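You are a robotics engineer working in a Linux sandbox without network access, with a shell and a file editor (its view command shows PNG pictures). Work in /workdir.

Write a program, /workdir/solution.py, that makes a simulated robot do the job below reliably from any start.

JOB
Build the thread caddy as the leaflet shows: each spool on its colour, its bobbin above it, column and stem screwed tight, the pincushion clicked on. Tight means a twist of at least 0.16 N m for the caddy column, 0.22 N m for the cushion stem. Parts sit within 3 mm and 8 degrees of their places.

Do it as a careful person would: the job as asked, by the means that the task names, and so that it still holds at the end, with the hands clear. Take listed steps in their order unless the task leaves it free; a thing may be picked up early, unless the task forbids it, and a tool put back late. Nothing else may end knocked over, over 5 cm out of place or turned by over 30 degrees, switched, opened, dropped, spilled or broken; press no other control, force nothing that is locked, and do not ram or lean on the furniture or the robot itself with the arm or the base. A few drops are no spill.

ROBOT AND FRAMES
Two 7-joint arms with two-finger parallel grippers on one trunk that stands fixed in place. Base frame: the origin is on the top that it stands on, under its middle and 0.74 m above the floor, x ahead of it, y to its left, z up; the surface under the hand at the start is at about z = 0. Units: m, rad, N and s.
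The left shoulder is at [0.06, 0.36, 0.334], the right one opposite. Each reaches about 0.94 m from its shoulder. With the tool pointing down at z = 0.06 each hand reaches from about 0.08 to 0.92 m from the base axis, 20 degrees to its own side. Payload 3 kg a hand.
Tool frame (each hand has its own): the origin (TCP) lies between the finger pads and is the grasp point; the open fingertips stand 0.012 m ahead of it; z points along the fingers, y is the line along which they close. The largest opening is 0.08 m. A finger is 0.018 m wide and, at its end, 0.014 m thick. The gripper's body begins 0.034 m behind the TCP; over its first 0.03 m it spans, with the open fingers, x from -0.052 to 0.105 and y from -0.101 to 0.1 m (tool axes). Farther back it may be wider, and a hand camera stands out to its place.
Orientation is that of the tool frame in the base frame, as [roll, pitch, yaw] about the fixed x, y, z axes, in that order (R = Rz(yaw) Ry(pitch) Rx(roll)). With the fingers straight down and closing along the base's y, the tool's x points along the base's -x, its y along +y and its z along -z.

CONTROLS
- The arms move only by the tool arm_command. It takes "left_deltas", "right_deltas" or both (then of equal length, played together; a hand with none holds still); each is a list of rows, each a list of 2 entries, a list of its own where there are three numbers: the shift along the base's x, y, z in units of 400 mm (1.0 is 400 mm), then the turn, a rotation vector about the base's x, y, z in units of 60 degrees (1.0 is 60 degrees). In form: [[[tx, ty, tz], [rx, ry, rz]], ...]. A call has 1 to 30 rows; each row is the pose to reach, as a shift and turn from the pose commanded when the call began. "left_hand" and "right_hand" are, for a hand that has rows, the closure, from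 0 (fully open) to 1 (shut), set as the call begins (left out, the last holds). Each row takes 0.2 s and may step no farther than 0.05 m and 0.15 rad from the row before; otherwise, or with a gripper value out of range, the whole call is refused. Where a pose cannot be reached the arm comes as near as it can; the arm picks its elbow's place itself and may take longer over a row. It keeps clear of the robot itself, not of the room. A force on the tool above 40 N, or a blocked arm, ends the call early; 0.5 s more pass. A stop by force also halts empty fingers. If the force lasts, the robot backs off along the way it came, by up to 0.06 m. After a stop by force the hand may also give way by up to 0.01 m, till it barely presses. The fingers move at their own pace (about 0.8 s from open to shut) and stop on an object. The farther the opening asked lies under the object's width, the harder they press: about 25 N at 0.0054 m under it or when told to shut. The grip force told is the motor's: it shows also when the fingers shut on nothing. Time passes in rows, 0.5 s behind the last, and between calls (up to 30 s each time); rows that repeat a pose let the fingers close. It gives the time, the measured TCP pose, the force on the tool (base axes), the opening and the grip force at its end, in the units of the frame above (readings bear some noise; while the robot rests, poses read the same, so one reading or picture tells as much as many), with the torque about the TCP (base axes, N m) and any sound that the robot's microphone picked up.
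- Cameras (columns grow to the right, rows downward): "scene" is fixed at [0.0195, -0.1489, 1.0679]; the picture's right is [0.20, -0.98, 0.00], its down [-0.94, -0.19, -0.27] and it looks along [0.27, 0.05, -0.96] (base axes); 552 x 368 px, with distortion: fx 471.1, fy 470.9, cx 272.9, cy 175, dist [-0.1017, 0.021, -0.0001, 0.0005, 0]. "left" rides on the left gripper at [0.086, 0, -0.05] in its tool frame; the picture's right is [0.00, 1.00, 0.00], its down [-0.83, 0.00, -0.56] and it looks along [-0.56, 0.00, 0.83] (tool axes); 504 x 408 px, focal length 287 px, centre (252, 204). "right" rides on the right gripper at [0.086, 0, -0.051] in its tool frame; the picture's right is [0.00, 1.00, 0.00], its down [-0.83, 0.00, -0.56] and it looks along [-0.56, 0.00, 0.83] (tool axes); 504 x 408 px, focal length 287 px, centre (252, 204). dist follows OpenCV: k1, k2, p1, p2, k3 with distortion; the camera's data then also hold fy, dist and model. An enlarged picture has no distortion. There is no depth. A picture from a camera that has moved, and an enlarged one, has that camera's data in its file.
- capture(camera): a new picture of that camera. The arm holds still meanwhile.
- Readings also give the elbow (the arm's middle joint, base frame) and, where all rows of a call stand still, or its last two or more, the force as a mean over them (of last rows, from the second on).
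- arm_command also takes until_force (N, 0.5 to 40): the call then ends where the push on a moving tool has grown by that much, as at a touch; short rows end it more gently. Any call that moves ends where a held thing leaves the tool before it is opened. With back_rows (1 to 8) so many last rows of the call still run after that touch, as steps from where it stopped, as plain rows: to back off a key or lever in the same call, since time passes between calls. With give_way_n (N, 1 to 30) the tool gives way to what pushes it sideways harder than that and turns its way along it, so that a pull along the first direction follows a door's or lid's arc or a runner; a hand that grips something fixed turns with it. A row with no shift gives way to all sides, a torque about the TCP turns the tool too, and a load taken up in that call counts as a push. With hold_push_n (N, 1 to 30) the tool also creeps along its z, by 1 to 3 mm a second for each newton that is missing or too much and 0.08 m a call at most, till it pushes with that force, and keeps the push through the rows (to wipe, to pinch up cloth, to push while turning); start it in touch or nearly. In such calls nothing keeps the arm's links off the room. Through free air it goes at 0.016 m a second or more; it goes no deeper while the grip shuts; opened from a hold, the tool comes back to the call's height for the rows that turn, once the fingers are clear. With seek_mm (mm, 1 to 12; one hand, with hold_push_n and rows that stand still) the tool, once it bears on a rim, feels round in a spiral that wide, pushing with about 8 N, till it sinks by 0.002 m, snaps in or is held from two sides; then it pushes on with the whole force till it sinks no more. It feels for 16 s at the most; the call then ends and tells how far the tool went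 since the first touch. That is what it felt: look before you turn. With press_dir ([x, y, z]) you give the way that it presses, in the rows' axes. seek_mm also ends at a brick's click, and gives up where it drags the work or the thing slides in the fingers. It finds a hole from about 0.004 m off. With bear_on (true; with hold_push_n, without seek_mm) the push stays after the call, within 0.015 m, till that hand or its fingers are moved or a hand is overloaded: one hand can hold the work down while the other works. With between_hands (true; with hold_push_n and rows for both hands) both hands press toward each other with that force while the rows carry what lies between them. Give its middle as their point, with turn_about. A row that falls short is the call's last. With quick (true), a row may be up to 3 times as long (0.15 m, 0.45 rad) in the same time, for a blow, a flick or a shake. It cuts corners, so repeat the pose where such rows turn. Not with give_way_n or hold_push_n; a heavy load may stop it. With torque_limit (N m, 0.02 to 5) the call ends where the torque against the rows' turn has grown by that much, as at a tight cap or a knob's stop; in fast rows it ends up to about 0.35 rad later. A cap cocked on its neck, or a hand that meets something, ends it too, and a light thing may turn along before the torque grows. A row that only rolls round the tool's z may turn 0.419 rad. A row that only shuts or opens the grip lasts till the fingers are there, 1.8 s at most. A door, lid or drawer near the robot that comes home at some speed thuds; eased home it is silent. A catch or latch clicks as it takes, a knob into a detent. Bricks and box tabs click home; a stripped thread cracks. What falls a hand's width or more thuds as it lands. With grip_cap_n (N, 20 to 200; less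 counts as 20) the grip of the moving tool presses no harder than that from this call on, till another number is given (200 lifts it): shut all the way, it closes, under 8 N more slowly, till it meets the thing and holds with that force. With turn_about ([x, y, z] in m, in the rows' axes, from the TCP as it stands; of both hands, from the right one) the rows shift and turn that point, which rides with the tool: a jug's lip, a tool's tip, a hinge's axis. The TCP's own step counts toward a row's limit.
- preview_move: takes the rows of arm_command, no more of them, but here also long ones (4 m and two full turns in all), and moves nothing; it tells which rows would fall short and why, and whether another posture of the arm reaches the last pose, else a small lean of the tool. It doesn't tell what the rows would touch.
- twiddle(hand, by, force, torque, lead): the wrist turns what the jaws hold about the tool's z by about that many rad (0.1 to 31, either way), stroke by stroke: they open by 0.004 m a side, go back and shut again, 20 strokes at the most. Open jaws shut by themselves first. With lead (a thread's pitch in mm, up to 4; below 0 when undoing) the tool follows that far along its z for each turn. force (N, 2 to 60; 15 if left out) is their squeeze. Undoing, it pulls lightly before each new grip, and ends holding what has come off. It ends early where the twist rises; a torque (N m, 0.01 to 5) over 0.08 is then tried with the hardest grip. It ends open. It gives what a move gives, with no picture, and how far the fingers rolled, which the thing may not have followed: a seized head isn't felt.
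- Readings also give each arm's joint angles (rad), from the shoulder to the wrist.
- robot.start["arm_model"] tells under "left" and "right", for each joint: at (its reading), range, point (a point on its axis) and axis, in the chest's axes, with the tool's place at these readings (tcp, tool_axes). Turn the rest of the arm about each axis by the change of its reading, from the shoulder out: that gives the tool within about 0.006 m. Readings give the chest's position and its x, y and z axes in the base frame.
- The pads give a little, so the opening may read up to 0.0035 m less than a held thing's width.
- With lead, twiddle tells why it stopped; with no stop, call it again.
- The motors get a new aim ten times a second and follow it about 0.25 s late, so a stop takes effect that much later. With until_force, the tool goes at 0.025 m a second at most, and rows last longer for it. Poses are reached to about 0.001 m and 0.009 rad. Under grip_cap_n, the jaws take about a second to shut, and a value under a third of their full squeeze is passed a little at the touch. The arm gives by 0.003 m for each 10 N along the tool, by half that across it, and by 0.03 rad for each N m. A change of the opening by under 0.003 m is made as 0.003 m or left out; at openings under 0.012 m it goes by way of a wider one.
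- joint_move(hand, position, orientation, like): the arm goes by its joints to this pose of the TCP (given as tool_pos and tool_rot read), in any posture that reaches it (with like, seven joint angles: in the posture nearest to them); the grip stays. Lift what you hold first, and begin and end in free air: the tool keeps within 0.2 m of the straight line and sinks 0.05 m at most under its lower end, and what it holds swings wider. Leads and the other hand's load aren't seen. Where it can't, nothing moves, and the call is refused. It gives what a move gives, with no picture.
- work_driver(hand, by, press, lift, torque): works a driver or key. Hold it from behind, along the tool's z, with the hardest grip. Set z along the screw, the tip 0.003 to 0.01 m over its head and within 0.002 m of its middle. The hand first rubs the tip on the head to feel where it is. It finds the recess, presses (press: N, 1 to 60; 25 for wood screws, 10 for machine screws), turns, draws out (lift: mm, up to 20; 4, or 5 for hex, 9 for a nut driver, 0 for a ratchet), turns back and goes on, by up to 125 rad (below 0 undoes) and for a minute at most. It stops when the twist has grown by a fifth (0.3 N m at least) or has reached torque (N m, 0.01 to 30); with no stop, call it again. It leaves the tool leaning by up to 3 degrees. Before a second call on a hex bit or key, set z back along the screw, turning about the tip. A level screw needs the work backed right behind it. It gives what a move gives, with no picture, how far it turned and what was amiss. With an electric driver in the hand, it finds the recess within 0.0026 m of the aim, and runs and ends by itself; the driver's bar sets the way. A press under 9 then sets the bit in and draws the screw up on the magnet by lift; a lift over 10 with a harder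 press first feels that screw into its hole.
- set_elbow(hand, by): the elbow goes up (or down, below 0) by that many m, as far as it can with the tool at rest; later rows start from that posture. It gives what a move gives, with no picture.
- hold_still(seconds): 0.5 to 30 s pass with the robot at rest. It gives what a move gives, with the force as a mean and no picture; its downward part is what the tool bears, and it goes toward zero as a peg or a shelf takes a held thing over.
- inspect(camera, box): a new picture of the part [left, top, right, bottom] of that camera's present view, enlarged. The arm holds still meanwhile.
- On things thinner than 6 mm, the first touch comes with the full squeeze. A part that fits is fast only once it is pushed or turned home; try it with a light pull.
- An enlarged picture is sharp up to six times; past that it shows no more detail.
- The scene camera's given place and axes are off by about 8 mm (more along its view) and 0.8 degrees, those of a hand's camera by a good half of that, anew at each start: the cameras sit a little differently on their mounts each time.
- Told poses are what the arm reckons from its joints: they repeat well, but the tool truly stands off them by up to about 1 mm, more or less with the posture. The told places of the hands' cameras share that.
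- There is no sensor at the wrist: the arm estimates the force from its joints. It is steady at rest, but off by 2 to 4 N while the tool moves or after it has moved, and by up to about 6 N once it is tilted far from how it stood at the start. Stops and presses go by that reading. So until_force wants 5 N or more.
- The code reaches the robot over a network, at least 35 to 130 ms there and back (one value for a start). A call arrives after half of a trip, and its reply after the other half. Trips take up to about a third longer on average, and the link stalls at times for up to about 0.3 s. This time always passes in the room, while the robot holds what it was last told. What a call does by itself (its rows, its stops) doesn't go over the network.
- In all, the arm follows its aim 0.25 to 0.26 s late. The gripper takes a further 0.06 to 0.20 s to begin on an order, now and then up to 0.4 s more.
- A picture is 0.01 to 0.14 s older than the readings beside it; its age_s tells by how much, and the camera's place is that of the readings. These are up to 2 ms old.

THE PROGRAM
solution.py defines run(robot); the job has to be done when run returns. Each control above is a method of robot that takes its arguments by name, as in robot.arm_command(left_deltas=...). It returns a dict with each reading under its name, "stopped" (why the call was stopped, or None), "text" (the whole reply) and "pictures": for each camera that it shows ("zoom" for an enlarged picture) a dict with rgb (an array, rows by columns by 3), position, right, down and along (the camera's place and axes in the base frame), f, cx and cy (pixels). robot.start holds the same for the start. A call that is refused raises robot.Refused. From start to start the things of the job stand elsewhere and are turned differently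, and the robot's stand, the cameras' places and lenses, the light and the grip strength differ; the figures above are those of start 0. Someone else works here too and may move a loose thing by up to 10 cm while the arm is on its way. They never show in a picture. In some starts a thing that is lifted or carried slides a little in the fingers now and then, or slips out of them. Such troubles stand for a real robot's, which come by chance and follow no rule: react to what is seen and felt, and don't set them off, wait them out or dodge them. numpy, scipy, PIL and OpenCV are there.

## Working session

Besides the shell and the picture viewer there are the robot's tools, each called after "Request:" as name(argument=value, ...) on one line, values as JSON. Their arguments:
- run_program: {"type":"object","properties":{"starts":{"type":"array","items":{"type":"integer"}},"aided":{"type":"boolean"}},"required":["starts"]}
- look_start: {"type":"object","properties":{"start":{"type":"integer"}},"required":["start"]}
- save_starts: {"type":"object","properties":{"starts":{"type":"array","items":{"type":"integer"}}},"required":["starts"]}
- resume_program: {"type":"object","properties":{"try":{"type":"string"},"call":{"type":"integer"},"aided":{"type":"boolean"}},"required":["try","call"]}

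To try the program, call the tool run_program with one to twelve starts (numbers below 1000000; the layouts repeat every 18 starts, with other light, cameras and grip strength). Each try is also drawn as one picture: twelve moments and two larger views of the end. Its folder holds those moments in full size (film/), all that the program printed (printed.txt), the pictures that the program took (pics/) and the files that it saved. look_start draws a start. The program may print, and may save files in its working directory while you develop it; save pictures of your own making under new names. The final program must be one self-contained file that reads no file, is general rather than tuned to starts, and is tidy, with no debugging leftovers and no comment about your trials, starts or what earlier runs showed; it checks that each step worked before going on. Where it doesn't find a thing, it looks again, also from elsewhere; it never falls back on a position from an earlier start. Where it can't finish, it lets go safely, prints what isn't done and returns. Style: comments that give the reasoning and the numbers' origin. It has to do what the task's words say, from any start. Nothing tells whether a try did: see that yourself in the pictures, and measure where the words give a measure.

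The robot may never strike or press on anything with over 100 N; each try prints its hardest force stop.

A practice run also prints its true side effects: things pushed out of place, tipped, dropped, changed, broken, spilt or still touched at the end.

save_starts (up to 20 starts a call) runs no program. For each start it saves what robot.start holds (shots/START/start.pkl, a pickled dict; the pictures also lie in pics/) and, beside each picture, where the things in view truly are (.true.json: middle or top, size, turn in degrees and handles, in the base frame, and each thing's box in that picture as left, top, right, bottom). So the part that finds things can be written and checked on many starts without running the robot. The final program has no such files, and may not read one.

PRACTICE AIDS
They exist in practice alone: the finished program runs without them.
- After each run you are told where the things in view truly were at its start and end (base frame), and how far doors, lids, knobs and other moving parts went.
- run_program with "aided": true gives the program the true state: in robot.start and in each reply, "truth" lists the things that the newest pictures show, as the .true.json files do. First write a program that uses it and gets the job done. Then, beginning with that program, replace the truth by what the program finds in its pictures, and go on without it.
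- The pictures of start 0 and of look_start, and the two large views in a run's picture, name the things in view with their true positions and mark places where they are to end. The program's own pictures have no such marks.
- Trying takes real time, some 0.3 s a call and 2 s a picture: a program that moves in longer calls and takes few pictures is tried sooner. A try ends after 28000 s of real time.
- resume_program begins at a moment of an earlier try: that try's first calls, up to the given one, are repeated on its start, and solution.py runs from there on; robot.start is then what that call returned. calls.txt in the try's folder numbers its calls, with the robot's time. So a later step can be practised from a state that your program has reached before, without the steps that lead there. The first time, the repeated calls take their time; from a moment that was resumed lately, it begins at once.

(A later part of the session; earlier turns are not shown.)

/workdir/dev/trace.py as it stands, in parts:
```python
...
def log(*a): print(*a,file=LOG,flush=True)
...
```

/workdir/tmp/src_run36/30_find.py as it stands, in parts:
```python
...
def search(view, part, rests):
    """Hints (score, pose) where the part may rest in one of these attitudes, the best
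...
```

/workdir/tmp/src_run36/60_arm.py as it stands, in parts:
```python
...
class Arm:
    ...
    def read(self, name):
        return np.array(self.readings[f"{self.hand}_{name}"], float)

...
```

```bash
cd /workdir; wc -l src/*; cat dev/trace.py
```

```text
Roundabout (random-tree) route planner added; trace updated; dev/m1.py replays close looks, dev/r1.py restore(run,st,shot) restores a state.
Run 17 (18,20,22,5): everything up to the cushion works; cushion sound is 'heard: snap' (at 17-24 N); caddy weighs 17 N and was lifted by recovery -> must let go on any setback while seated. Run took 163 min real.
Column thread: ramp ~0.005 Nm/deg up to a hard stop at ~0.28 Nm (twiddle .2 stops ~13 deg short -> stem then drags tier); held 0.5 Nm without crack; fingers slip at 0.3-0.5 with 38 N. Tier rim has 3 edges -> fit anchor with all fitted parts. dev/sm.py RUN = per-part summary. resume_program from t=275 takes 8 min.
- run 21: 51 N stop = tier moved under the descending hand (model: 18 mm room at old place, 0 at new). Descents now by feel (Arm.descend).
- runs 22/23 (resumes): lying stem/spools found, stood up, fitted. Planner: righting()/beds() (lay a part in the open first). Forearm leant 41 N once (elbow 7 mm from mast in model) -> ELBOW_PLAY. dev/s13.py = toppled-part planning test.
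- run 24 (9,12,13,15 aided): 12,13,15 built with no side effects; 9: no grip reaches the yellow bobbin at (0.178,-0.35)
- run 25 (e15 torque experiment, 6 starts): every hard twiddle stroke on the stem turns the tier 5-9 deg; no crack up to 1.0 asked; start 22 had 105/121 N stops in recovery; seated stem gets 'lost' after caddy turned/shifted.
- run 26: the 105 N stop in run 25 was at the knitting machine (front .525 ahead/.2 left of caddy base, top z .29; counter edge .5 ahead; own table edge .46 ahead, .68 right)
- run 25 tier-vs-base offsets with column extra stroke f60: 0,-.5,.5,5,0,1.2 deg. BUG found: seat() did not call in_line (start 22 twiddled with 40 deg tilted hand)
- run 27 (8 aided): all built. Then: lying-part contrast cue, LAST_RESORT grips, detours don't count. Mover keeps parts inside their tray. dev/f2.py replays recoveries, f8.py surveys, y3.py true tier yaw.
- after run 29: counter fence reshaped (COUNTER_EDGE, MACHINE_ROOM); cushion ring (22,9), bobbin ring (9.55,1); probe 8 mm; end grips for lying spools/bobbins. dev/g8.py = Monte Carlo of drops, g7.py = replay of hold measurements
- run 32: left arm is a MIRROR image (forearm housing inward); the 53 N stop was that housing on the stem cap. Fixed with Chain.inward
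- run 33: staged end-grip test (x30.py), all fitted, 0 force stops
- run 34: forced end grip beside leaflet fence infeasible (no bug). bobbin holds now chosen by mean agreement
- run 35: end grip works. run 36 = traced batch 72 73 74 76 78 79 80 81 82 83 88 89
   143 src/00_head.py
   201 src/10_shapes.py
   179 src/20_view.py
   167 src/30_find.py
   135 src/40_chain.py
   170 src/50_scene.py
   284 src/60_arm.py
   322 src/70_plan.py
   133 src/75_look.py
   358 src/80_job.py
  2092 total


# ======== dev tracing
import pickle,time,functools,traceback
np.set_printoptions(precision=2,suppress=True,linewidth=200)
T0=time.time(); LOG=open('log.txt','w'); NSHOT=[0]; NCALL=[0]
def log(*a): print(*a,file=LOG,flush=True)
def P(p): return f"[{p.p[0]*1000:.1f} {p.p[1]*1000:.1f} {p.p[2]*1000:.1f} | ax {np.degrees(p.R[0,2]):.1f} {np.degrees(p.R[1,2]):.1f} | yaw {np.degrees(bearing(p.R[:,0])):.1f}]" if p else 'None'
def H(p): return f"[{p.p[0]*1000:.2f} {p.p[1]*1000:.2f} {p.p[2]*1000:.2f} | sw {np.degrees(np.arctan2(p.R[0,2],-p.R[2,2])):.1f} side {np.degrees(np.arcsin(p.R[1,2])):.1f}]"
_call=Arm.call
def call(self,control,**a):
    NCALL[0]+=1
    try: r=_call(self,control,**a)
    except Exception as e: log('  REFUSED',NCALL[0],control,e); raise
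    if control=='preview_move':
        if 'short' in r['text']: log('  PREVIEW',r['text'])
    elif control not in('capture','inspect'):
        o={k:v for k,v in a.items() if not k.endswith('deltas') and k not in('hand','position','orientation','like','press_dir')}
        dq=np.abs(self.q-a['like']).max() if 'like' in a else 0
        log(f"  c{NCALL[0]} t{r.get('time',0):.0f} {self.hand[0]} {control[:5]} {o or ''} -> {self.tool.p*1000} gap {self.gap*1000:.1f} F{self.read('ft_force')} g{self.read('grasp_force'):.0f}",f'dq {dq:.2f}' if dq>.15 else '',(r['stopped'] or '')[:150])
        rest=' '.join(l for l in r['text'].split('\n') if not l.startswith(('left_','right_','chest','time','left joints','right joints','stopped')) and 'head pan' not in l and 'so far' not in l)
        if rest.strip(): log('     TEXT',rest[:300])
    return r
Arm.call=call
_look=Arm.look
def look(self,points=None):
    v=_look(self,points)
    pic=dict(rgb=v.rgb,f=v.f,cx=v.centre[0]+.5,cy=v.centre[1]+.5,position=v.told.p,right=v.told.R[:,0],down=v.told.R[:,1],along=v.told.R[:,2])
    sc=self.scene
    pic.update(cam=self.hand,tag='full' if points is None else 'zoom',read={k:x for k,x in self.readings.items() if k.startswith(('left_','right_'))},mount=self.mount,truth=self.readings.get('truth'),
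       scene={p.name:(p.pose.p,p.pose.R,p.fitted) for p in sc.things()},load=self.load and (self.load.name,self.hold.p,self.hold.R))
    pickle.dump(pic,open('shot%03d.pkl'%NSHOT[0],'wb')); log(f'  shot {NSHOT[0]} f {v.f:.0f}'); v.n=NSHOT[0]; NSHOT[0]+=1
    return v
Arm.look=look
def dump_state(job,name='state.pkl'):
    sc=job.scene
    pickle.dump(dict(mounts=[a.mount for a in job.arms],parts={p.name:(p.pose.p,p.pose.R,p.fitted) for p in sc.things()},trays=[(t.pose.p,t.pose.R) for t in sc.trays],fixed=sc.fixed),open(name,'wb'))
def part_named(job,n): return next(p for p in job.scene.parts if p.name==n)
def wrapped(f,name,after,before=None):
    def g(*a,**k):
        if before: before(*a,**k)
        t=time.process_time()
        try: r=f(*a,**k)
        except Setback as e:
            if not getattr(e,'seen',0): log('  SETBACK in',name,':',e,f'(last agreement {LAST[0]:.2f})'); e.seen=1
            raise
        g.dt=time.process_time()-t
        try: after and after(r,*a,**k)
        except Exception as e: log('trace error',name,repr(e))
        return r
    return g
def traced(cls,name,after=None,before=None):
    if cls is None: globals()[name]=wrapped(globals()[name],name,after,before)
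    else: setattr(cls,name,wrapped(getattr(cls,name),name,after,before))
def desc(w): 
    return f"{w.arm.hand[0]} {w.cost:.2f} hd {np.degrees(bearing(-w.tool.R[:,0])):4.0f} p {np.arcsin(-w.tool.R[2,0]):.2f} d{w.drop*1000:.0f}"
LAST=[0]
_agreement=agreement
def agreement(*a,**k): LAST[0]=_agreement(*a,**k); return LAST[0]
traced(None,'locate',lambda r,arm,part,reach: log(f'  LOCATE {LAST[0]:.2f}',part.name,P(part.pose)))
traced(None,'measure_hold',lambda r,arm: log(f'  HOLD {LAST[0]:.2f}',H(arm.hold)))
traced(None,'measure_anchor',lambda r,arm,part: log(f'  ANCHOR {LAST[0]:.2f}',P(part.anchor.pose)))
MEAS=[None]
traced(None,'measure',lambda r,*a,**k: MEAS.__setitem__(0,r))
traced(None,'check_seat',lambda r,arm,part: log(f'  SEAT {LAST[0]:.2f}',(MEAS[0].p-part.home.p)*1000,P(part.pose)))
traced(None,'plan',lambda r,arms,part: log('  PLAN',part.name,r and (r.part.name,desc(r.take),desc(r.put),P(r.spot)),f'{plan.dt:.1f}s'))
traced(None,'destination',lambda r,*a: log('  DEST',P(r[0]),desc(r[1])))
traced(None,'lookout',lambda r,arm,start,*a: norm(r.p-start.p)>0 and log('  LOOKOUT',(r.p-start.p)*1000))
traced(Arm,'feel',lambda r,*a: log(f'  FEEL left {r*1000:.1f}'))
traced(Job,'fit',None,lambda job,part: (log('==== ',part.name),log(f'  wall {time.time()-T0:.0f} cpu {time.process_time():.0f}')))
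traced(Job,'advance')
traced(None,'recognise',lambda r,v,part,h,o: log('  RECOGNISE',part.kind,h(part.middle)*1000,f'lean {np.degrees(h.lean):.0f} ->',r and (r(part.middle)*1000,f'lean {np.degrees(r.lean):.0f} brg {np.degrees(bearing(r.axis)):.0f}','%.2f'%agreement(v,part,r,o)),f'last {LAST[0]:.2f} {recognise.dt:.1f}s'))
traced(None,'look_at_pin',lambda r,arm,part: r is None and log(f'  NOT ON PIN {LAST[0]:.2f}'))
def _stock(r,job,*a):
    for p in job.scene.things():
        if not p.fitted or p.keyed: log('    ',p.name,P(p.pose))
    log('  MISSING',[p.name for p in job.missing])
traced(Job,'survey',lambda r,job: (dump_state(job),log('MOUNTS',[a.mount*1000 for a in job.arms]),_stock(r,job)))
traced(Job,'recover',_stock,lambda job,w: log('  RECOVER'))


class Proxy:
    def __init__(s,robot,start): s._r=robot; s.start=start
    def __getattr__(s,k): return getattr(s._r,k)
def resumed(robot,st,state):
    job=Job(Proxy(robot,pickle.load(open(f'/workdir/shots/{st}/start.pkl','rb'))))
    job.arms[0].readings.update(robot.start); D=pickle.load(open(state,'rb')); sc=job.scene
    for a,m in zip(job.arms,D['mounts']): a.mount=m; a.aim=a.tool
    for p in (sc.base,*sc.parts):
        if p.name in D['parts']: x,R,p.fitted=D['parts'][p.name]; p.pose=Pose(x,R)
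    sc.trays=[Part('tray').at(Pose(*x)) for x in D['trays']]; sc.fixed=D['fixed']; sc.table=sc.base.pose
    return job
```

```bash
cd /workdir; grep -n "stopped" runs/036_start80/log.txt | grep -v "as much as was asked" | cut -c1-330; echo; grep -n "TEXT" runs/036_start80/log.txt | cut -c1-250 | head -30; grep -n -i "force\|stop" runs/036_start80/calls.txt | grep -v until_force | head
```

```text
459:  c327 t599 l arm_c {'until_force': 7} -> [317.4 119.6  89.1] gap 19.1 F[-1.1 -0.4 -0.1] g41  stopped in row 3 (left hand): the force on the tool passed its limit at 40 N (the readings are from after the stop); the commanded pose is now the mea

135:     TEXT fingers rolled: 16.406 strokes: 6
137:     TEXT fingers rolled: 8.412 strokes: 5
139:     TEXT fingers rolled: 0.017 strokes: 2
685:     TEXT fingers rolled: 19.024 strokes: 7
687:     TEXT fingers rolled: 6.353 strokes: 5
689:     TEXT fingers rolled: 0.017 strokes: 2
1006:     TEXT heard: snap
```

```bash
cd /workdir; cat src/60_arm.py
```

```text
# ---------------------------------------------------------------- moving an arm

CAMERA, CAMERA_AXIS = np.array([0.086, 0, -0.05]), np.array([-0.56, 0, 0.83])  # in tool axes
# High up on its own side, where it is in no picture and in nobody's way. The shoulder
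# itself faces the table's middle, so that its wide housing stands across the way there.
PARKED = np.array([0.65, -0.2, -1.55, 1.0, -0.2, 2.1, -0.8])
HAND_KEEPS, LINK_KEEPS = 0.017, 0.008  # the robot stops about this far short of itself
ELBOW_PLAY = 0.02  # elbow and forearm are squarer than balls, and in rows the arm picks its elbow's place itself
TOUCH = 7  # N; the force reading is off by up to 4 N while the arm moves


class Space:
    """What an arm has to keep clear of: the things on the table, and the robot with its other arm."""

    def __init__(self, arm, other_posture=PARKED, but=None):
        self.chain, self.things = arm.chain, arm.scene.balls(but)
        hand = [*arm.other.chain.pose(other_posture)((0.02, 0, -0.07)), 0.115]
        self.robot = np.vstack([arm.scene.pedestals, arm.other.chain.balls(other_posture), hand])

    def room(self, q, boxes, floor=-1.0):
        """A posture's least clearances from the things, and from the robot beyond what it keeps anyway."""
        tool, links = self.chain.pose(q), self.chain.balls(q)
        padded = np.vstack([links[7:-3] + (0, 0, 0, ELBOW_PLAY), links[-3:]])
        things = min(clearance(tool, boxes, self.things, floor), gap_between(padded, self.things),
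                     (padded[:, 2] - padded[:, 3]).min())
        robot = min(clearance(tool, boxes, np.vstack([self.robot, links[:7]])) - HAND_KEEPS,
                    gap_between(links[7:], self.robot) - LINK_KEEPS)
        return np.array([things, robot])


class Arm:
    def __init__(self, robot, hand, readings, scene):
        self.robot, self.hand, self.readings, self.scene = robot, hand, readings, scene
        self.chain = Chain(robot.start, hand)
        self.other = None
        self.mount = np.zeros(6)
        self.first_tool = self.tool
        self.load = self.hold = None  # the held part, and its pose in tool axes
        self.aim = self.tool  # the pose last commanded, from which rows count
        self.shunned = []  # tool poses that it set out for without success
        self.heard = ""  # the sounds since it last gripped something

    def call(self, control, **arguments):
        try:
            reply = getattr(self.robot, control)(**arguments)
        except self.robot.Refused as refusal:
            raise Setback(f"{control} was refused: {refusal}") from None
        self.readings.update(reply)
        self.heard += reply["text"].partition("heard:")[2]
        return reply

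    def read(self, name):
        return np.array(self.readings[f"{self.hand}_{name}"], float)

    @property
    def tool(self):
        return Pose(self.read("tool_pos"), Rotation.from_euler("xyz", self.read("tool_rot")).as_matrix())

    @property
    def q(self):
        return self.read("joint angles")

    @property
    def gap(self):
        return float(self.read("finger_gap"))

    @property
    def carried(self):
        """The load where it is now, as a list of one or none."""
        return [self.load.at(self.tool * self.hold)] if self.load else []

    def boxes(self):
        """The hand and its load."""
        boxes = hand_boxes(self.gap)
        return boxes if self.load is None else np.vstack([boxes, load_box(self.load, self.hold)])

    def misgiving(self, tool):
        """A cost of up to 2 for each time that it failed at a tool pose like this one."""
        return sum(max(0, 2 - 4 * norm(rotvec(tool.R @ t.R.T))) for t in self.shunned if norm(tool.p - t.p) < 0.03)

    @contextmanager
    def attempt(self, tool):
        """If the way to this tool pose ends in a setback, the pose is shunned from then on."""
        self.shunned.append(tool)
        yield
        self.shunned.pop()

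    def check_grip(self):
        if self.load and self.gap < 0.4 * thickness(self.load, self.hold):
            part, self.load = self.load, None
            raise Setback(f"the {part.name} is not in the fingers")

    # ---- short, straight moves

    def deltas(self, poses):
        return {f"{self.hand}_deltas": [[((pose.p - self.aim.p) / 0.4).tolist(),
                                         (rotvec(pose.R @ self.aim.R.T) / (np.pi / 3)).tolist()] for pose in poses]}

    def rows(self, poses, **options):
        """Goes through the poses in one call. Tells whether it reached the last."""
        stopped = self.call("arm_command", **self.deltas(poses), **options)["stopped"]
        reached = not stopped and norm(poses[-1].p - self.tool.p) < 4 * MM
        self.aim = poses[-1] if reached else self.tool
        return reached

    def line(self, pose, step=0.025):
        way = self.aim.way_to(pose)
        n = int(np.clip(np.ceil(max(norm(way[:3]) / step, norm(way[3:]) / 0.08)), 1, 30))
        return [self.aim.nudged(k / n * way) for k in range(1, n + 1)]

    def check_way(self, poses):
        """An arm that can't follow its rows strays from them, which it must not do among the parts."""
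        if "fall short" in self.call("preview_move", **self.deltas(poses))["text"]:
            raise Detour(f"the {self.hand} arm would fall short")

    def go(self, poses):
        if not self.rows(poses):
            raise Setback(f"the {self.hand} arm was stopped: {self.readings['stopped'] or 'it fell short'}")

    def move(self, pose):
        self.go(self.line(pose))

    def settle(self, pose):
        """A move ends within a millimetre; the joints' friction decides where. Another try may do better."""
        for _ in range(4):
            self.move(pose)
            if norm((pose.p - self.tool.p)[:2]) < 0.5 * MM:
                break
            self.aim = Pose(0.5 * (self.aim.p + self.tool.p), self.aim.R)

    def feel(self, pose, step=0.005):
        """Goes down toward the pose until it touches something, and gives the height that is
        left. A stop counts as a touch only if a second try gets no farther."""
        for _ in range(4):
            start, before = self.aim, self.tool.p[2]
            self.rows(self.line(pose, step), until_force=TOUCH)
            if not self.readings["stopped"]:
                self.aim = pose  # also if the arm gives under a last, light touch
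                break
            # After a stop the commanded pose lies on the line, as far along as the tool got.
            way = start.way_to(pose)
            self.aim = start.nudged(way * np.clip((self.tool.p[2] - start.p[2]) / min(way[2], -1e-6), 0, 1))
            self.check_grip()
            if before - self.tool.p[2] < 1.5 * MM:
                break
        return self.tool.p[2] - pose.p[2]

    def descend(self, pose):
        """Comes down among the parts by feel, for someone may just have moved one under the hand."""
        if self.feel(pose) > 2.5 * MM:
            raise Setback(f"the {self.hand} hand met something on its way down")

    def press(self, force):
        """Pushes straight down for 2 s; the push stays on."""
        self.call("arm_command", **self.deltas([self.aim] * 10), hold_push_n=force, press_dir=[0, 0, -1])
        self.aim = Pose(at_height(self.aim.p, self.tool.p[2]), self.aim.R)

    def rise(self):
        """Straight up, until the hand and its load are clear of everything or the arm is at its end."""
        boxes, things = self.boxes(), self.scene.balls()
        poses = [self.aim.shifted(rise * Z) for rise in np.arange(0, 0.25, 0.01)]
        free = next((p for p in poses if clearance(p, boxes, things, self.scene.safe_level) > 0.014), poses[-1])
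        if free is not poses[0]:
            self.rows(self.line(free, 0.025))

    def set_gap(self, gap):
        self.rows([self.aim], **{f"{self.hand}_hand": float(np.clip(1 - gap / 0.08, 0, 1))})

    # ---- long moves

    def free_route(self, goal):
        """A way through joint space: the direct one, else a higher one, else a roundabout one."""
        space, boxes, start = Space(self, self.other.q), self.boxes(), self.q

        def room(q):
            return space.room(q, boxes, self.scene.safe_level)

        def free(*route):
            return all(np.all(room(q) > margin) for q in divide(route, 0.04))

        # The ends may be tight, but the way between them is no tighter, and it never touches.
        margin = np.clip(np.minimum(room(start), room(goal)) - 2 * MM, (1 * MM, -1), (0.018, 0.01))
        if free(start, goal):
            return [start, goal]
        for rise in (0.04, 0.08, 0.14, 0.22):
            ends = [self.chain.follow(q, self.chain.pose(q).shifted(rise * Z)) for q in (start, goal)]
            route = [start, *(q for q in ends if q is not None), goal]
            if free(*route):
                return route
        route = roundabout(start, goal, free, self.chain.low + 0.1, self.chain.high - 0.1)
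        if route is None:
            raise Detour(f"no free way for the {self.hand} arm")
        return route

    def travel(self, goal):
        """Goes to a posture by a way that is clear of everything known, in hops so short that the
        robot's own path stays close to it. If the arm takes up another posture, the rest is planned anew."""
        self.rise()
        for _ in range(5):
            for q in divide(self.free_route(goal), 0.8):
                self.hop(q)
                if np.abs(self.q - q).max() > 0.3:
                    break
            if norm(q - goal) < 1e-6:
                return
        raise Detour(f"the {self.hand} arm does not keep to its way")

    def hop(self, q):
        pose = self.chain.pose(q)
        try:
            reply = self.call("joint_move", hand=self.hand, position=pose.p.tolist(), like=q.tolist(),
                              orientation=Rotation.from_matrix(pose.R).as_euler("xyz").tolist())
        except Setback:
            # joint_move keeps a hand's width from the robot's own parts; rows may come nearer.
            poses = [self.chain.pose(between) for between in divide([self.q, q], 0.025)]
            for i in range(0, len(poses), 30):
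                self.check_way(poses[i:i + 30])
                self.go(poses[i:i + 30])
            return
        self.aim = self.tool if reply["stopped"] else pose
        if reply["stopped"]:
            raise Setback(f"the {self.hand} arm was stopped: {reply['stopped']}")

    def park(self):
        if np.abs(self.q - PARKED).max() > 0.2:
            self.travel(PARKED)

    # ---- the hand's camera

    def view_from(self, tool):
        """The camera at this tool pose, for telling what it would show; the picture in it is the first one."""
        view = View(self.robot.start["pictures"][self.hand], self.hand, tool, self.gap, np.zeros(6))
        view.told = tool * self.first_tool.inverse() * view.told
        view.set_mount(self.mount)
        return view

    def look(self, points=None):
        """The whole picture, or one enlarged round these points."""
        if points is None:
            picture = self.call("capture", camera=self.hand)["pictures"][self.hand]
        else:
            view = self.view_from(self.tool)
            low, high = (np.clip(end(view.project(points), 0), 0, view.size) for end in (np.min, np.max))
            # Pixels finer than 0.16 mm would only show how the parts differ from their models.
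            least = max(1 / 6, 0.16 * MM / view.pixel_size(points).min())
            half = view.size / 2 * min(1, max(least, *(high - low + 12) / view.size))
            centre = np.clip((low + high) / 2, half, view.size - half)
            box = np.round(np.r_[centre - half, centre + half]).astype(int).tolist()
            picture = self.call("inspect", camera=self.hand, box=box)["pictures"]["zoom"]
        return View(picture, self.hand, self.tool, self.gap, self.mount)


def divide(route, step):
    """Postures along a route, at most `step` rad apart; the light last joint may turn thrice as far."""
    for a, b in zip(route, route[1:]):
        n = int(np.ceil(np.abs((b - a) / [1, 1, 1, 1, 1.5, 1.5, 3]).max() / step - 1e-6))
        yield from (a + (b - a) * k / n for k in range(1, n + 1))


def roundabout(start, goal, free, low, high):
    """Grows random trees of free ways from both ends until they meet, then cuts the corners."""
    dice, trees = np.random.default_rng(0), ([[start]], [[goal]])
    for k in range(2000):
        tree, facing = trees[k % 2], trees[1 - k % 2]
        way = tree[dice.integers(len(tree))]
        way = [*way, np.clip(way[-1] + 0.25 * dice.normal(size=7), low, high)]
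        if free(*way[-2:]):
            tree.append(way)
            rest = min(facing, key=lambda other: norm(other[-1] - way[-1]))
            if free(way[-1], rest[-1]):
                route = way + rest[::-1] if tree is trees[0] else rest + way[::-1]
                kept = [0]
                while kept[-1] < len(route) - 1:
                    ahead = range(len(route) - 1, kept[-1] + 1, -1)
                    kept.append(next((i for i in ahead if free(route[kept[-1]], route[i])), kept[-1] + 1))
                return [route[i] for i in kept]
    return None


def load_box(part, hold):
    points = hold(part.skin)
    return np.array([[points.min(0), points.max(0)]])
```

```bash
cd /workdir; cat src/80_job.py
```

```text
# ---------------------------------------------------------------- handling

# Where a part misses its pin, it is tried this far to each side: bore and chamfer forgive 1.7 mm.
PECKS = [0 * Z, 0 * Z, *(1.5 * MM * toward(a) for a in np.radians([0, 180, 90, 270]))]


def withdraw(way):
    arm = way.arm
    arm.move(Pose(at_height(arm.aim.p, max(arm.aim.p[2], arm.chain.pose(way.above).p[2])), arm.aim.R))


def grip(part, way):
    arm = way.arm
    arm.other.park()
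    part.pose = planned = way.tool * way.hold
    arm.set_gap(opening(part, way.hold))
    with arm.attempt(way.tool):
        arm.travel(way.above)
        locate(arm, part, 0.010)
        if part.apart(part.pose, planned) > 6 * MM:
            raise Setback(f"the {part.name} has been moved")
        tool = part.pose * way.hold.inverse()
        arm.check_way(arm.line(tool))
        # A second look from just above it is sharper, and shows whether it is still there.
        near = (part.pose(part.skin)[:, 2].max() + 0.025 - tool.p[2]) * Z
        arm.descend(tool.shifted(near))
        locate(arm, part, 0.003)
        tool = part.pose * way.hold.inverse()
        arm.settle(tool.shifted(near - 0.008 * Z))
        arm.descend(tool)
        arm.set_gap(0)
        arm.load, arm.hold, arm.heard, part.pose = part, arm.tool.inverse() * part.pose, "", None
        arm.check_grip()


def let_go(arm, part, place):
    arm.set_gap(opening(part, arm.hold))
    arm.load, part.pose = None, place


def destination(arm, spot, wanted):
    """Where the load goes (None for its place) and by which approach. If it can't
    get where it was meant to go as it is held now, it is set down for a new grip."""
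    first, arms = [spot] if spot or arm.load is wanted else [], [arm, arm.other]
    for spot in first + free_spots(arms, arm.load)[:25] + beds(arms, arm.load):
        if way := way_to_put(arm, arm.load, arm.hold, spot, 2 * WORST):
            return spot, way
    raise Setback(f"there is no way to put the {arm.load.name} anywhere")


def deliver(arm, spot, wanted):
    """Carries the load over its destination and puts it there, planning anew whenever it has slid."""
    part = arm.load
    arm.other.park()
    measure_hold(arm)
    for _ in range(6):
        spot, way = destination(arm, spot, wanted)
        with arm.attempt(way.tool):
            arm.travel(way.above)
        measure_hold(arm)
        if as_planned(way) and (set_down(way, spot) if spot else put_on(way)):
            return withdraw(way)
    raise Setback(f"the {part.name} keeps sliding in the fingers")


def as_planned(way):
    return way.arm.load.apart(way.arm.hold, way.hold) < 3 * MM


def set_down(way, spot):
    arm = way.arm
    spot = Pose(spot.p, (way.tool * way.hold).R)
    tool = tool_for(arm, spot).shifted(way.drop * Z)
    with arm.attempt(way.tool):
        arm.check_way(arm.line(tool))
    arm.descend(tool.shifted(0.012 * Z))
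    if arm.feel(tool.shifted(-0.5 * MM * Z), 3 * MM) > 4 * MM:
        raise Setback(f"the spot for the {arm.load.name} is not free")
    let_go(arm, arm.load, spot)
    return True


def put_on(way):
    """Brings the load onto the tip of its pin and then home. Tells False if it slid before that."""
    arm, part = way.arm, way.arm.load
    # It is tried this far past the tip, and has missed if it doesn't get half of its free way. That way
    # is only 3 mm for the stem and 4 to 5 mm for column and cushion: then a thread or the catch stops them.
    depth = 6 * MM if part.kind in FASTENED else 8 * MM
    missed = 4.5 * MM if part.kind == "stem" else 3.9 * MM
    for peck in PECKS:
        over = tool_for(arm, part.home).shifted((part.pin + LOOK_RISE) * Z)
        pose = lookout(arm, over, part.home(circle(5 * MM, part.pin, 8)), arm.scene.near(part.home.p, part.anchor))
        with arm.attempt(way.tool):
            arm.check_way(arm.line(pose))
        arm.move(pose)
        measure_hold(arm)
        if not as_planned(way):
            return False
        measure_anchor(arm, part)
        tool = tool_for(arm, part.home).shifted(peck)
        if norm((tool.p - arm.aim.p)[:2]) > 5 * MM:
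            arm.move(Pose(at_height(tool.p, arm.aim.p[2]), tool.R))
        with arm.attempt(way.tool):
            arm.check_way(arm.line(tool.shifted(way.drop * Z)))
        arm.settle(tool.shifted((part.pin + 3 * MM) * Z))
        if arm.feel(tool.shifted((part.pin - depth) * Z), 1.5 * MM) < missed:
            if part.kind in SCREWS and not in_line(arm.hold):
                let_go(arm, part, Pose((arm.tool * arm.hold).p))  # it stands on its stud, to be gripped anew
            else:
                seat(arm, tool.shifted(way.drop * Z))
            return True
        arm.move(tool.shifted((part.pin + LOOK_RISE) * Z))
    arm.shunned.append(way.tool)
    deliver(arm, None, None)  # it may not sit in the fingers as it seems to, so it is set down for a new grip
    raise Setback(f"the {part.name} does not find its pin")


def seat(arm, tool):
    """Takes a load that is on its pin the rest of the way, toward this tool pose, and lets it go.
    Unless it was felt or heard to go all the way home, a look has to show that."""
    part = arm.load
    try:
        if part.kind in FASTENED:
            part.fitted = screw(arm) if part.kind in SCREWS else click(arm)
        else:
            arm.feel(tool)  # should it bind on the way, it slides the rest once it is let go
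    finally:
        let_go(arm, part, part.home)  # in any case, or the hand might lift the whole caddy by it
    arm.move(arm.aim.shifted(max(0.04, part.pin) * Z))
    if not part.fitted:
        check_seat(arm, part)


def screw(arm):
    """Screws the load tight, and tells whether that took all the turns of its thread.
    Both threads are M8, with a pitch of 1.25 mm, and are tight after 25 rad."""
    def twiddle(by, torque, force):
        reply = arm.call("twiddle", hand=arm.hand, by=by, force=force, torque=torque, lead=1.25)
        arm.aim = arm.tool
        rolled.append(reply.get("fingers rolled", 0))
        return "rose to the torque" in (reply["stopped"] or "")

    part, rolled = arm.load, []
    arm.press(6)
    # The twist builds up over the last 50 degrees. One more stroke takes up the rest of them; else
    # the stem would later turn the column on, and the tier with it. The slim column needs the
    # hardest grip for that, and may slip even so. On the stem that grip would turn the whole caddy.
    tight, firm = SCREWS[part.kind], 60 if part.kind == "column" else 20
    if not any(twiddle(30, tight, 20) and (twiddle(1, 0.32, firm) or twiddle(6, tight, firm)) for _ in range(4)):
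        raise Setback(f"the {part.name} does not get tight")
    return 24 < sum(rolled) < 28


def click(arm):
    """Presses ever harder until the catch is heard, then eases off so that the arm won't spring down."""
    def clicked(force):
        arm.press(force)
        return "snap" in arm.heard or "click" in arm.heard

    done = any(clicked(force) for force in (12, 18, 24, 30, 30))
    arm.press(4)
    if not done:
        raise Setback("the cushion does not click on")
    return True


# ---------------------------------------------------------------- the job

# Places of the TCP, heading and pitch from which the cameras see the whole table
# from two sides, well above the leaflet.
STATIONS = {"left": (((0.40, 0.45, 0.36), 0, -0.45), ((0.40, 0.12, 0.36), 0, -0.45),
                     ((0.42, 0.00, 0.37), np.pi, -0.15), ((0.42, 0.40, 0.37), np.pi, -0.15)),
            "right": (((0.40, -0.30, 0.36), 0, -0.45), ((0.40, 0.00, 0.36), 0, -0.45),
                      ((0.42, 0.20, 0.37), np.pi, -0.15), ((0.42, -0.25, 0.37), np.pi, -0.15))}


class Job:
    def __init__(self, robot):
        readings = dict(robot.start)
        self.scene = Scene(robot.start)
        self.arms = left, right = [Arm(robot, hand, readings, self.scene) for hand in HANDS]
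        left.other, right.other = right, left
        self.troubled = False  # whether things may no longer be as they were last seen

    @property
    def holder(self):
        return next((arm for arm in self.arms if arm.load), None)

    @property
    def missing(self):
        return [p for p in self.scene.parts if p.pose is None and all(arm.load is not p for arm in self.arms)]

    def visit(self, arm, posture):
        """Takes the arm to the posture, if there is one, and tells whether it got there. The other arm makes way."""
        if posture is None:
            return False
        arm.other.park()
        try:
            with arm.attempt(arm.chain.pose(posture)):
                arm.travel(posture)
        except Detour:
            return False
        return True

    def overview(self, arm):
        views = []
        for place, heading, pitch in STATIONS[arm.hand]:
            postures = arm.chain.postures(Pose(place, hand_axes(heading, pitch)))
            if self.visit(arm, postures[arm.chain.strain(postures).argmin()]):
                views.append(arm.look())
        return views or [arm.look()]

    def survey(self):
        """The first look at the table, which also calibrates the hands' cameras on the base."""
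        scene, base = self.scene, self.scene.base
        for arm in self.arms:
            arm.rise()
        views = {arm: self.overview(arm) for arm in self.arms}
        everything = sum(views.values(), [])
        scene.find_caddy(everything)
        for arm in self.arms:
            arm.mount, base.pose = calibrate(views[arm], base)
        scene.find_surroundings(everything)
        # Near views from four sides tell a shift of the camera from a turn of it.
        for arm in reversed(self.arms):
            for heading in np.radians([180, 90, 0, -90]):
                if self.visit(arm, viewpoint(arm, base.pose([0.04 * Z]), 0.24, heading + np.radians([0, -30, 30]))):
                    views[arm].append(arm.look(base.pose(base.skin)))
            arm.mount, base.pose = calibrate(views[arm], base)
        scene.find_parts(everything)
        self.search(everything)

    def close_up(self, points, others):
        """Brings a camera close to the points, in clear view of them, and gives its arm; or None."""
        arms = sorted(self.arms, key=lambda arm: (arm.load is not None, norm(arm.tool.p - points[0])))
        for distance, arm in itertools.product((0.2, 0.24, 0.3, 0.38), arms):
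            if self.visit(arm, viewpoint(arm, points, distance, HEADINGS[::3], others)):
                return arm
        return None

    def follow_hunches(self, views, kind, tried):
        """From afar a fallen part shows too few edges to be sure of, so each likely place is looked at closely."""
        scene, wanted = self.scene, [p for p in self.missing if p.kind == kind]
        for hunch in scene.hunches(views, wanted) if wanted else ():
            part, middle, others = wanted[0], hunch(wanted[0].middle), scene.near(hunch.p)
            if any(part.apart(hunch, pose) < 6 * MM for pose in tried) or any(o.covers(middle) for o in others):
                continue
            tried.append(hunch)
            if arm := self.close_up(middle + circle(0.008, 0, 4), others):
                view = arm.look(surroundings(part, hunch))
                if pose := recognise(view, part, hunch, others + arm.carried):
                    scene.assign([view], wanted, [pose])
            if not (wanted := [p for p in wanted if p.pose is None]):
                break

    def search(self, views):
        """Finds the missing parts by these views, or else from more places, near the base first."""
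        targets = [np.array([[x, y, 0]]) for x in (0.1, 0.3, 0.5) for y in np.arange(-0.6, 0.61, 0.2)]
        targets.sort(key=lambda target: norm(target[0] - self.scene.base.pose.p))
        tried = {kind: [] for kind in LARGE_FIRST}
        for batch in (targets[:7], targets[7:14], targets[14:], []):
            for kind in LARGE_FIRST:
                self.follow_hunches(views, kind, tried[kind])
            if not self.missing:
                return
            views = []
            for target in sorted(batch, key=lambda target: -target[0, 1]):
                arm = self.arms[0 if target[0, 1] > 0.1 else 1]
                if self.visit(arm, viewpoint(arm, target, 0.3, HEADINGS[::4])):
                    views.append(arm.look())

    def recover(self, wanted):
        """After a setback nothing is taken for granted: not the grip, nor any loose thing's place."""
        self.arms[0].call("hold_still", seconds=1.0)
        for arm in self.arms:
            with suppress(Setback):
                arm.check_grip()
        if wanted in self.missing:
            wanted.pose = wanted.home  # it may have slid down its pin, so the hands keep clear until that is known
        for arm in self.arms:
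            arm.rise()
        views = sum((self.overview(arm) for arm in self.arms), [])
        self.scene.check(views)
        # From afar, a bare dot can pass for a part on its pin.
        if wanted.on_pin and (arm := self.close_up(top_of(wanted), self.scene.near(wanted.home.p, wanted))):
            measure_anchor(arm, wanted)
            wanted.pose = look_at_pin(arm, wanted)
        self.search(views)

    def advance(self, part):
        """One transfer toward fitting the part."""
        if self.holder:
            return deliver(self.holder, None, part)
        if part.pose is None:
            raise Setback(f"the {part.name} is not to be found")
        if part.on_pin:
            return self.complete(part)
        transfer = plan(self.arms, part)
        if transfer is None:
            raise Setback(f"no grip reaches the {part.name}")
        grip(transfer.part, transfer.take)
        withdraw(transfer.take)
        deliver(transfer.take.arm, transfer.spot, part)

    def complete(self, part):
        """Finishes a part that was left on its pin. It isn't lifted, for it may have taken hold."""
        if part.kind not in FASTENED and part.apart(part.pose, part.home) < 2.5 * MM:
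            part.pose, part.fitted = Pose(part.home.p, part.pose.R), True
            return
        ways = ways_to_take(self.arms, part, TILTS[:1] if part.kind in SCREWS else TILTS)
        if not ways:
            raise Setback(f"no grip reaches the {part.name}")
        arm = ways[0].arm
        grip(part, ways[0])
        seat(arm, arm.aim.shifted((part.home.p - (arm.tool * arm.hold).p)[2] * Z))
        withdraw(ways[0])

    def fit(self, part):
        """Tells whether the part got to its place. A hard one takes up to five transfers and
        as many detours; the other rounds are spare, unless they keep ending in the same way."""
        reasons = []
        for _ in range(20):
            try:
                if not self.scene.table:
                    self.survey()
                elif self.troubled:
                    self.recover(part)
                self.troubled = False
                self.advance(part)
            except Detour as detour:
                print(f"{part.name}: {detour}")
            except (Setback, ValueError) as setback:  # the latter if a picture leaves a fit without a solution
                print(f"{part.name}: {setback}")
                self.troubled = True
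                reasons.append(str(setback))
            if part.fitted or (len(reasons) >= 5 and len(set(reasons[-5:])) == 1):
                break
        return part.fitted

    def finish(self):
        """Sets down whatever is still held and takes the hands out of the way, in up to three tries each."""
        for arm in self.arms * 3:
            try:
                if arm.load:
                    deliver(arm, None, None)
                arm.park()
            except Setback as setback:
                print(f"{arm.hand} arm: {setback}")


def run(robot):
    job = Job(robot)
    for part in job.scene.parts:
        if not job.fit(part):
            break
    job.finish()
    undone = [part.name for part in job.scene.parts if not part.fitted]
    print("Not done: " + ", ".join(undone) if undone else "The caddy is built.")
```

```bash
cd /workdir; sed -n 425,475p runs/036_start80/log.txt | cut -c1-300; grep -n "^32[5-9]\|^ *32[5-9]" runs/036_start80/calls.txt | cut -c1-400
```

```text
  c300 t566 l arm_c {'left_hand': 0.61875} -> [278.9 152.4 142.8] gap 30.2 F[-2.1 -1.9 -1.7] g0  
  c301 t568 l joint  -> [279.5 151.8 283.4] gap 30.2 F[-0.3 -0.7 -0.3] g0  
  c302 t569 l joint  -> [270.  107.7 271.8] gap 30.2 F[-0.6 -0.1  2. ] g0  
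  c303 t571 l joint  -> [260.1  29.1 265. ] gap 30.2 F[-0.8 -0.9 -0.3] g0  
  c304 t572 l joint  -> [206.  -83.  270.4] gap 30.2 F[-0.2  0.8 -0.6] g0  
  c305 t574 l joint  -> [205.9 -82.6 131.2] gap 30.2 F[ 0.2 -0.5 -0.1] g0  
  shot 66 f 1195
  LOCATE 0.87 green bobbin [205.7 -81.8 4.3 | ax 0.0 0.0 | yaw 1.5]
  c308 t578 l arm_c {'until_force': 7} -> [205.8 -82.   41. ] gap 30.2 F[-0.9 -1.   0. ] g0  
  FEEL left -0.0
  shot 67 f 657
  LOCATE 0.81 green bobbin [206.0 -81.8 4.4 | ax 0.0 0.0 | yaw 1.5]
  c310 t579 l arm_c  -> [205.6 -81.8  33.2] gap 30.2 F[-1.  -0.6  0.6] g0  
  c311 t581 l arm_c {'until_force': 7} -> [205.6 -82.   21. ] gap 30.2 F[-0.1 -0.6 -0.7] g0  
  FEEL left -0.2
  c312 t582 l arm_c {'left_hand': 1.0} -> [205.6 -81.9  21.1] gap 19.1 F[-0.1 -0.6 -0.7] g41  
  c313 t583 l arm_c  -> [206.1 -82.2 131.5] gap 19.1 F[-0.8 -0.5 -1.7] g41  
  shot 68 f 574
  HOLD 0.83 [-3.97 0.34 16.25 | sw 14.1 side -0.0]
  DEST None l 0.99 hd   -3 p -0.25 d0
  c315 t585 l joint  -> [205.3 -82.3 171.5] gap 19.1 F[-2.8  0.5 -2.3] g41  
  c316 t586 l joint  -> [279.7  17.4 172.1] gap 19.1 F[-1.6 -0.5 -1.8] g41  
  c317 t588 l joint  -> [317.5 118.8 171.6] gap 19.1 F[-0.1  0.2 -2. ] g41  
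  c318 t589 l joint  -> [317.9 118.4 131.8] gap 19.1 F[-1.9  0.4  0.9] g41  
  shot 69 f 574
  HOLD 0.87 [-3.89 0.09 16.20 | sw 14.2 side -0.0]
  c321 t590 l arm_c  -> [317.8 118.5 131.9] gap 19.1 F[-2.   0.3  1. ] g41  
  shot 70 f 574
  HOLD 0.87 [-3.89 -0.00 16.17 | sw 14.2 side -0.0]
  shot 71 f 679
  ANCHOR 0.73 [273.2 89.2 -0.0 | ax 0.0 0.0 | yaw -1.4]
  c325 t596 l arm_c  -> [317.4 119.4 109.4] gap 19.1 F[-1.5 -0.7 -0.1] g41  
  c326 t598 l arm_c {'until_force': 7} -> [317.1 119.6  98.2] gap 19.1 F[-1.6  0.4  0.7] g41  
  FEEL left -0.4
  c327 t599 l arm_c {'until_force': 7} -> [317.4 119.6  89.1] gap 19.1 F[-1.1 -0.4 -0.1] g41  stopped in row 3 (left hand): the force on the tool passed its limit at 40 N (the readings are from after the stop); the commanded pose is now the mea
  c328 t601 l arm_c {'until_force': 7} -> [317.4 119.6  89. ] gap 19.1 F[-1.4 -0.2  0.2] g41  stopped in row 1 (left hand): the force on the tool changed by as much as was asked; the commanded pose now lies on the row's line, as far along as th
  FEEL left 0.4
  c329 t602 l arm_c {'left_hand': 0.61875} -> [317.4 119.6  88.9] gap 30.2 F[-1.3 -0.4 -0.1] g0  
  c330 t603 l arm_c  -> [316.9 119.4 129.1] gap 30.2 F[-1.5  0.4 -0.9] g0  
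  c331 t604 l arm_c  -> [317.  119.3 128.7] gap 30.2 F[-1.6  0.4 -1.1] g0  
  shot 72 f 775
  SEAT 0.82 [0.29 0.09 0.95] [316.9 119.4 72.0 | ax 0.0 0.0 | yaw -1.4]
  c333 t604 l arm_c  -> [317.1 119.3 131.5] gap 30.2 F[-1.2  0.4 -1.3] g0  
====  yellow bobbin
  wall 1351 cpu 86
  PLAN yellow bobbin ('yellow bobbin', 'l 2.66 hd -150 p 0.00 d0', 'l 0.62 hd  -63 p 0.00 d0', 'None') 3.1s
  c334 t608 l arm_c {'left_hand': 0.61875} -> [317.  119.3 131.3] gap 30.2 F[-1.2  0.4 -1.4] g0  
  c335 t610 l joint  -> [314.4 -80.5 137.8] gap 30.2 F[-0.6  0.8  1. ] g0  
  c336 t612 l joint  -> [ 201.1 -270.4  123.3] gap 30.2 F[-0.1  1.1 -0.5] g0  
  shot 73 f 1041
  LOCATE 0.89 yellow bobbin [201.3 -269.1 4.5 | ax 0.0 0.0 | yaw 1.6]
325:325 595.8 s arm_command
326:326 598.0 s arm_command
327:327 599.4 s arm_command
328:328 600.7 s arm_command
329:329 601.7 s arm_command
```

```bash
cd /workdir; for s in 72 73 74 76 78 79 80 81 82 83 88 89; do echo "== $s"; cat runs/036_start$s/printed.txt; tail -1 runs/036_start$s/calls.txt | cut -c1-100; done
```

```text
== 72
tier: the tier is not where it was
The caddy is built.
757 1367.6 s joint_move
== 73
yellow bobbin: the yellow bobbin is not where it was
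The caddy is built.
756 1287.5 s joint_move
== 74
yellow bobbin: the left arm would fall short
The caddy is built.
729 1255.6 s joint_move
== 76
teal bobbin: the teal bobbin is not where it was
red bobbin: the left arm would fall short
purple spool: the left arm was stopped: stopped in row 4 (left hand): the held thing left the tool; the commanded pose is now the measured one
purple spool: the purple spool does not find its pin
The caddy is built.
1064 1779.7 s joint_move
== 78
red bobbin: the right arm would fall short
The caddy is built.
805 1440.5 s joint_move
== 79
yellow spool: the yellow spool is not where it was
The caddy is built.
916 1617.9 s joint_move
== 80
The caddy is built.
724 1263.1 s joint_move
== 81
yellow bobbin: the left arm would fall short
yellow bobbin: the left arm would fall short
yellow bobbin: the left arm would fall short
yellow bobbin: the left arm would fall short
yellow bobbin: the left arm would fall short
orange bobbin: the orange bobbin is not where it was
The caddy is built.
807 1488.7 s joint_move
== 82
teal bobbin: the teal bobbin is not where it was
The caddy is built.
863 1465.5 s joint_move
== 83
The caddy is built.
794 1393.7 s joint_move
== 88
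The caddy is built.
841 1421.5 s joint_move
== 89
The caddy is built.
694 1147.4 s joint_move
```

```bash
cd /workdir; python3 - <<'E'
import re,glob,collections
import numpy as np
D=collections.defaultdict(list)
for f in sorted(glob.glob('runs/036_start*/log.txt')):
    L=open(f).read().split('\n'); part=None
    for i,l in enumerate(L):
        if l.startswith('===='): part=l[6:]
        if l.startswith('  SEAT'):
            # go back to the last FEEL
            j=i
            while 'FEEL' not in L[j]: j-=1
            k=j
            while 'DEST' not in L[k]: k-=1
            drop=int(L[k].split(' d')[-1])
            left=float(L[j].split()[-1]); touched='stopped' in L[j-1]
            v=np.array(re.search(r'\[([^\]]*)\]',l).group(1).split(),float)
            D[(part.split()[-1],part.split()[0] in('pink','purple','blue'))].append((left,touched,drop,*v))
for k,v in D.items():
    v=np.array(v); print(k,len(v),'touched',v[:,1].sum(),'left',np.percentile(v[:,0],[0,50,90,100]).round(1),'left|touched',np.sort(v[v[:,1]>0,0]).round(1),'drops',collections.Counter(v[:,2]))
    print('    seat dz',np.percentile(v[:,5],[0,10,50,90,100]).round(2),'dxy',np.percentile(np.hypot(v[:,3],v[:,4]),[50,90,100]).round(2))
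E
```

```text
('spool', False) 60 touched 0.0 left [-0.8  0.3  0.7  1. ] left|touched [] drops Counter({np.float64(0.0): 54, np.float64(9.0): 6})
    seat dz [-0.57 -0.19  0.2   0.62  0.9 ] dxy [0.4  0.67 1.22]
('bobbin', False) 60 touched 1.0 left [-0.5  0.4  0.7  1. ] left|touched [0.4] drops Counter({np.float64(0.0): 59, np.float64(5.0): 1})
    seat dz [-0.31 -0.03  0.36  0.84  1.62] dxy [0.37 0.7  1.1 ]
('tier', False) 12 touched 1.0 left [-0.3  0.2  0.6  3.6] left|touched [3.6] drops Counter({np.float64(0.0): 12})
    seat dz [-0.49 -0.25 -0.19  0.08  0.14] dxy [0.42 0.68 0.75]
('spool', True) 36 touched 0.0 left [-0.5  0.2  0.6  0.9] left|touched [] drops Counter({np.float64(0.0): 36})
    seat dz [-0.64 -0.16  0.2   0.85  1.27] dxy [0.34 0.68 0.95]
('bobbin', True) 36 touched 3.0 left [-0.1  0.5  1.   7.2] left|touched [1.8 2.3 7.2] drops Counter({np.float64(0.0): 36})
    seat dz [-0.55  0.06  0.86  1.56  2.02] dxy [0.48 0.76 1.38]
```

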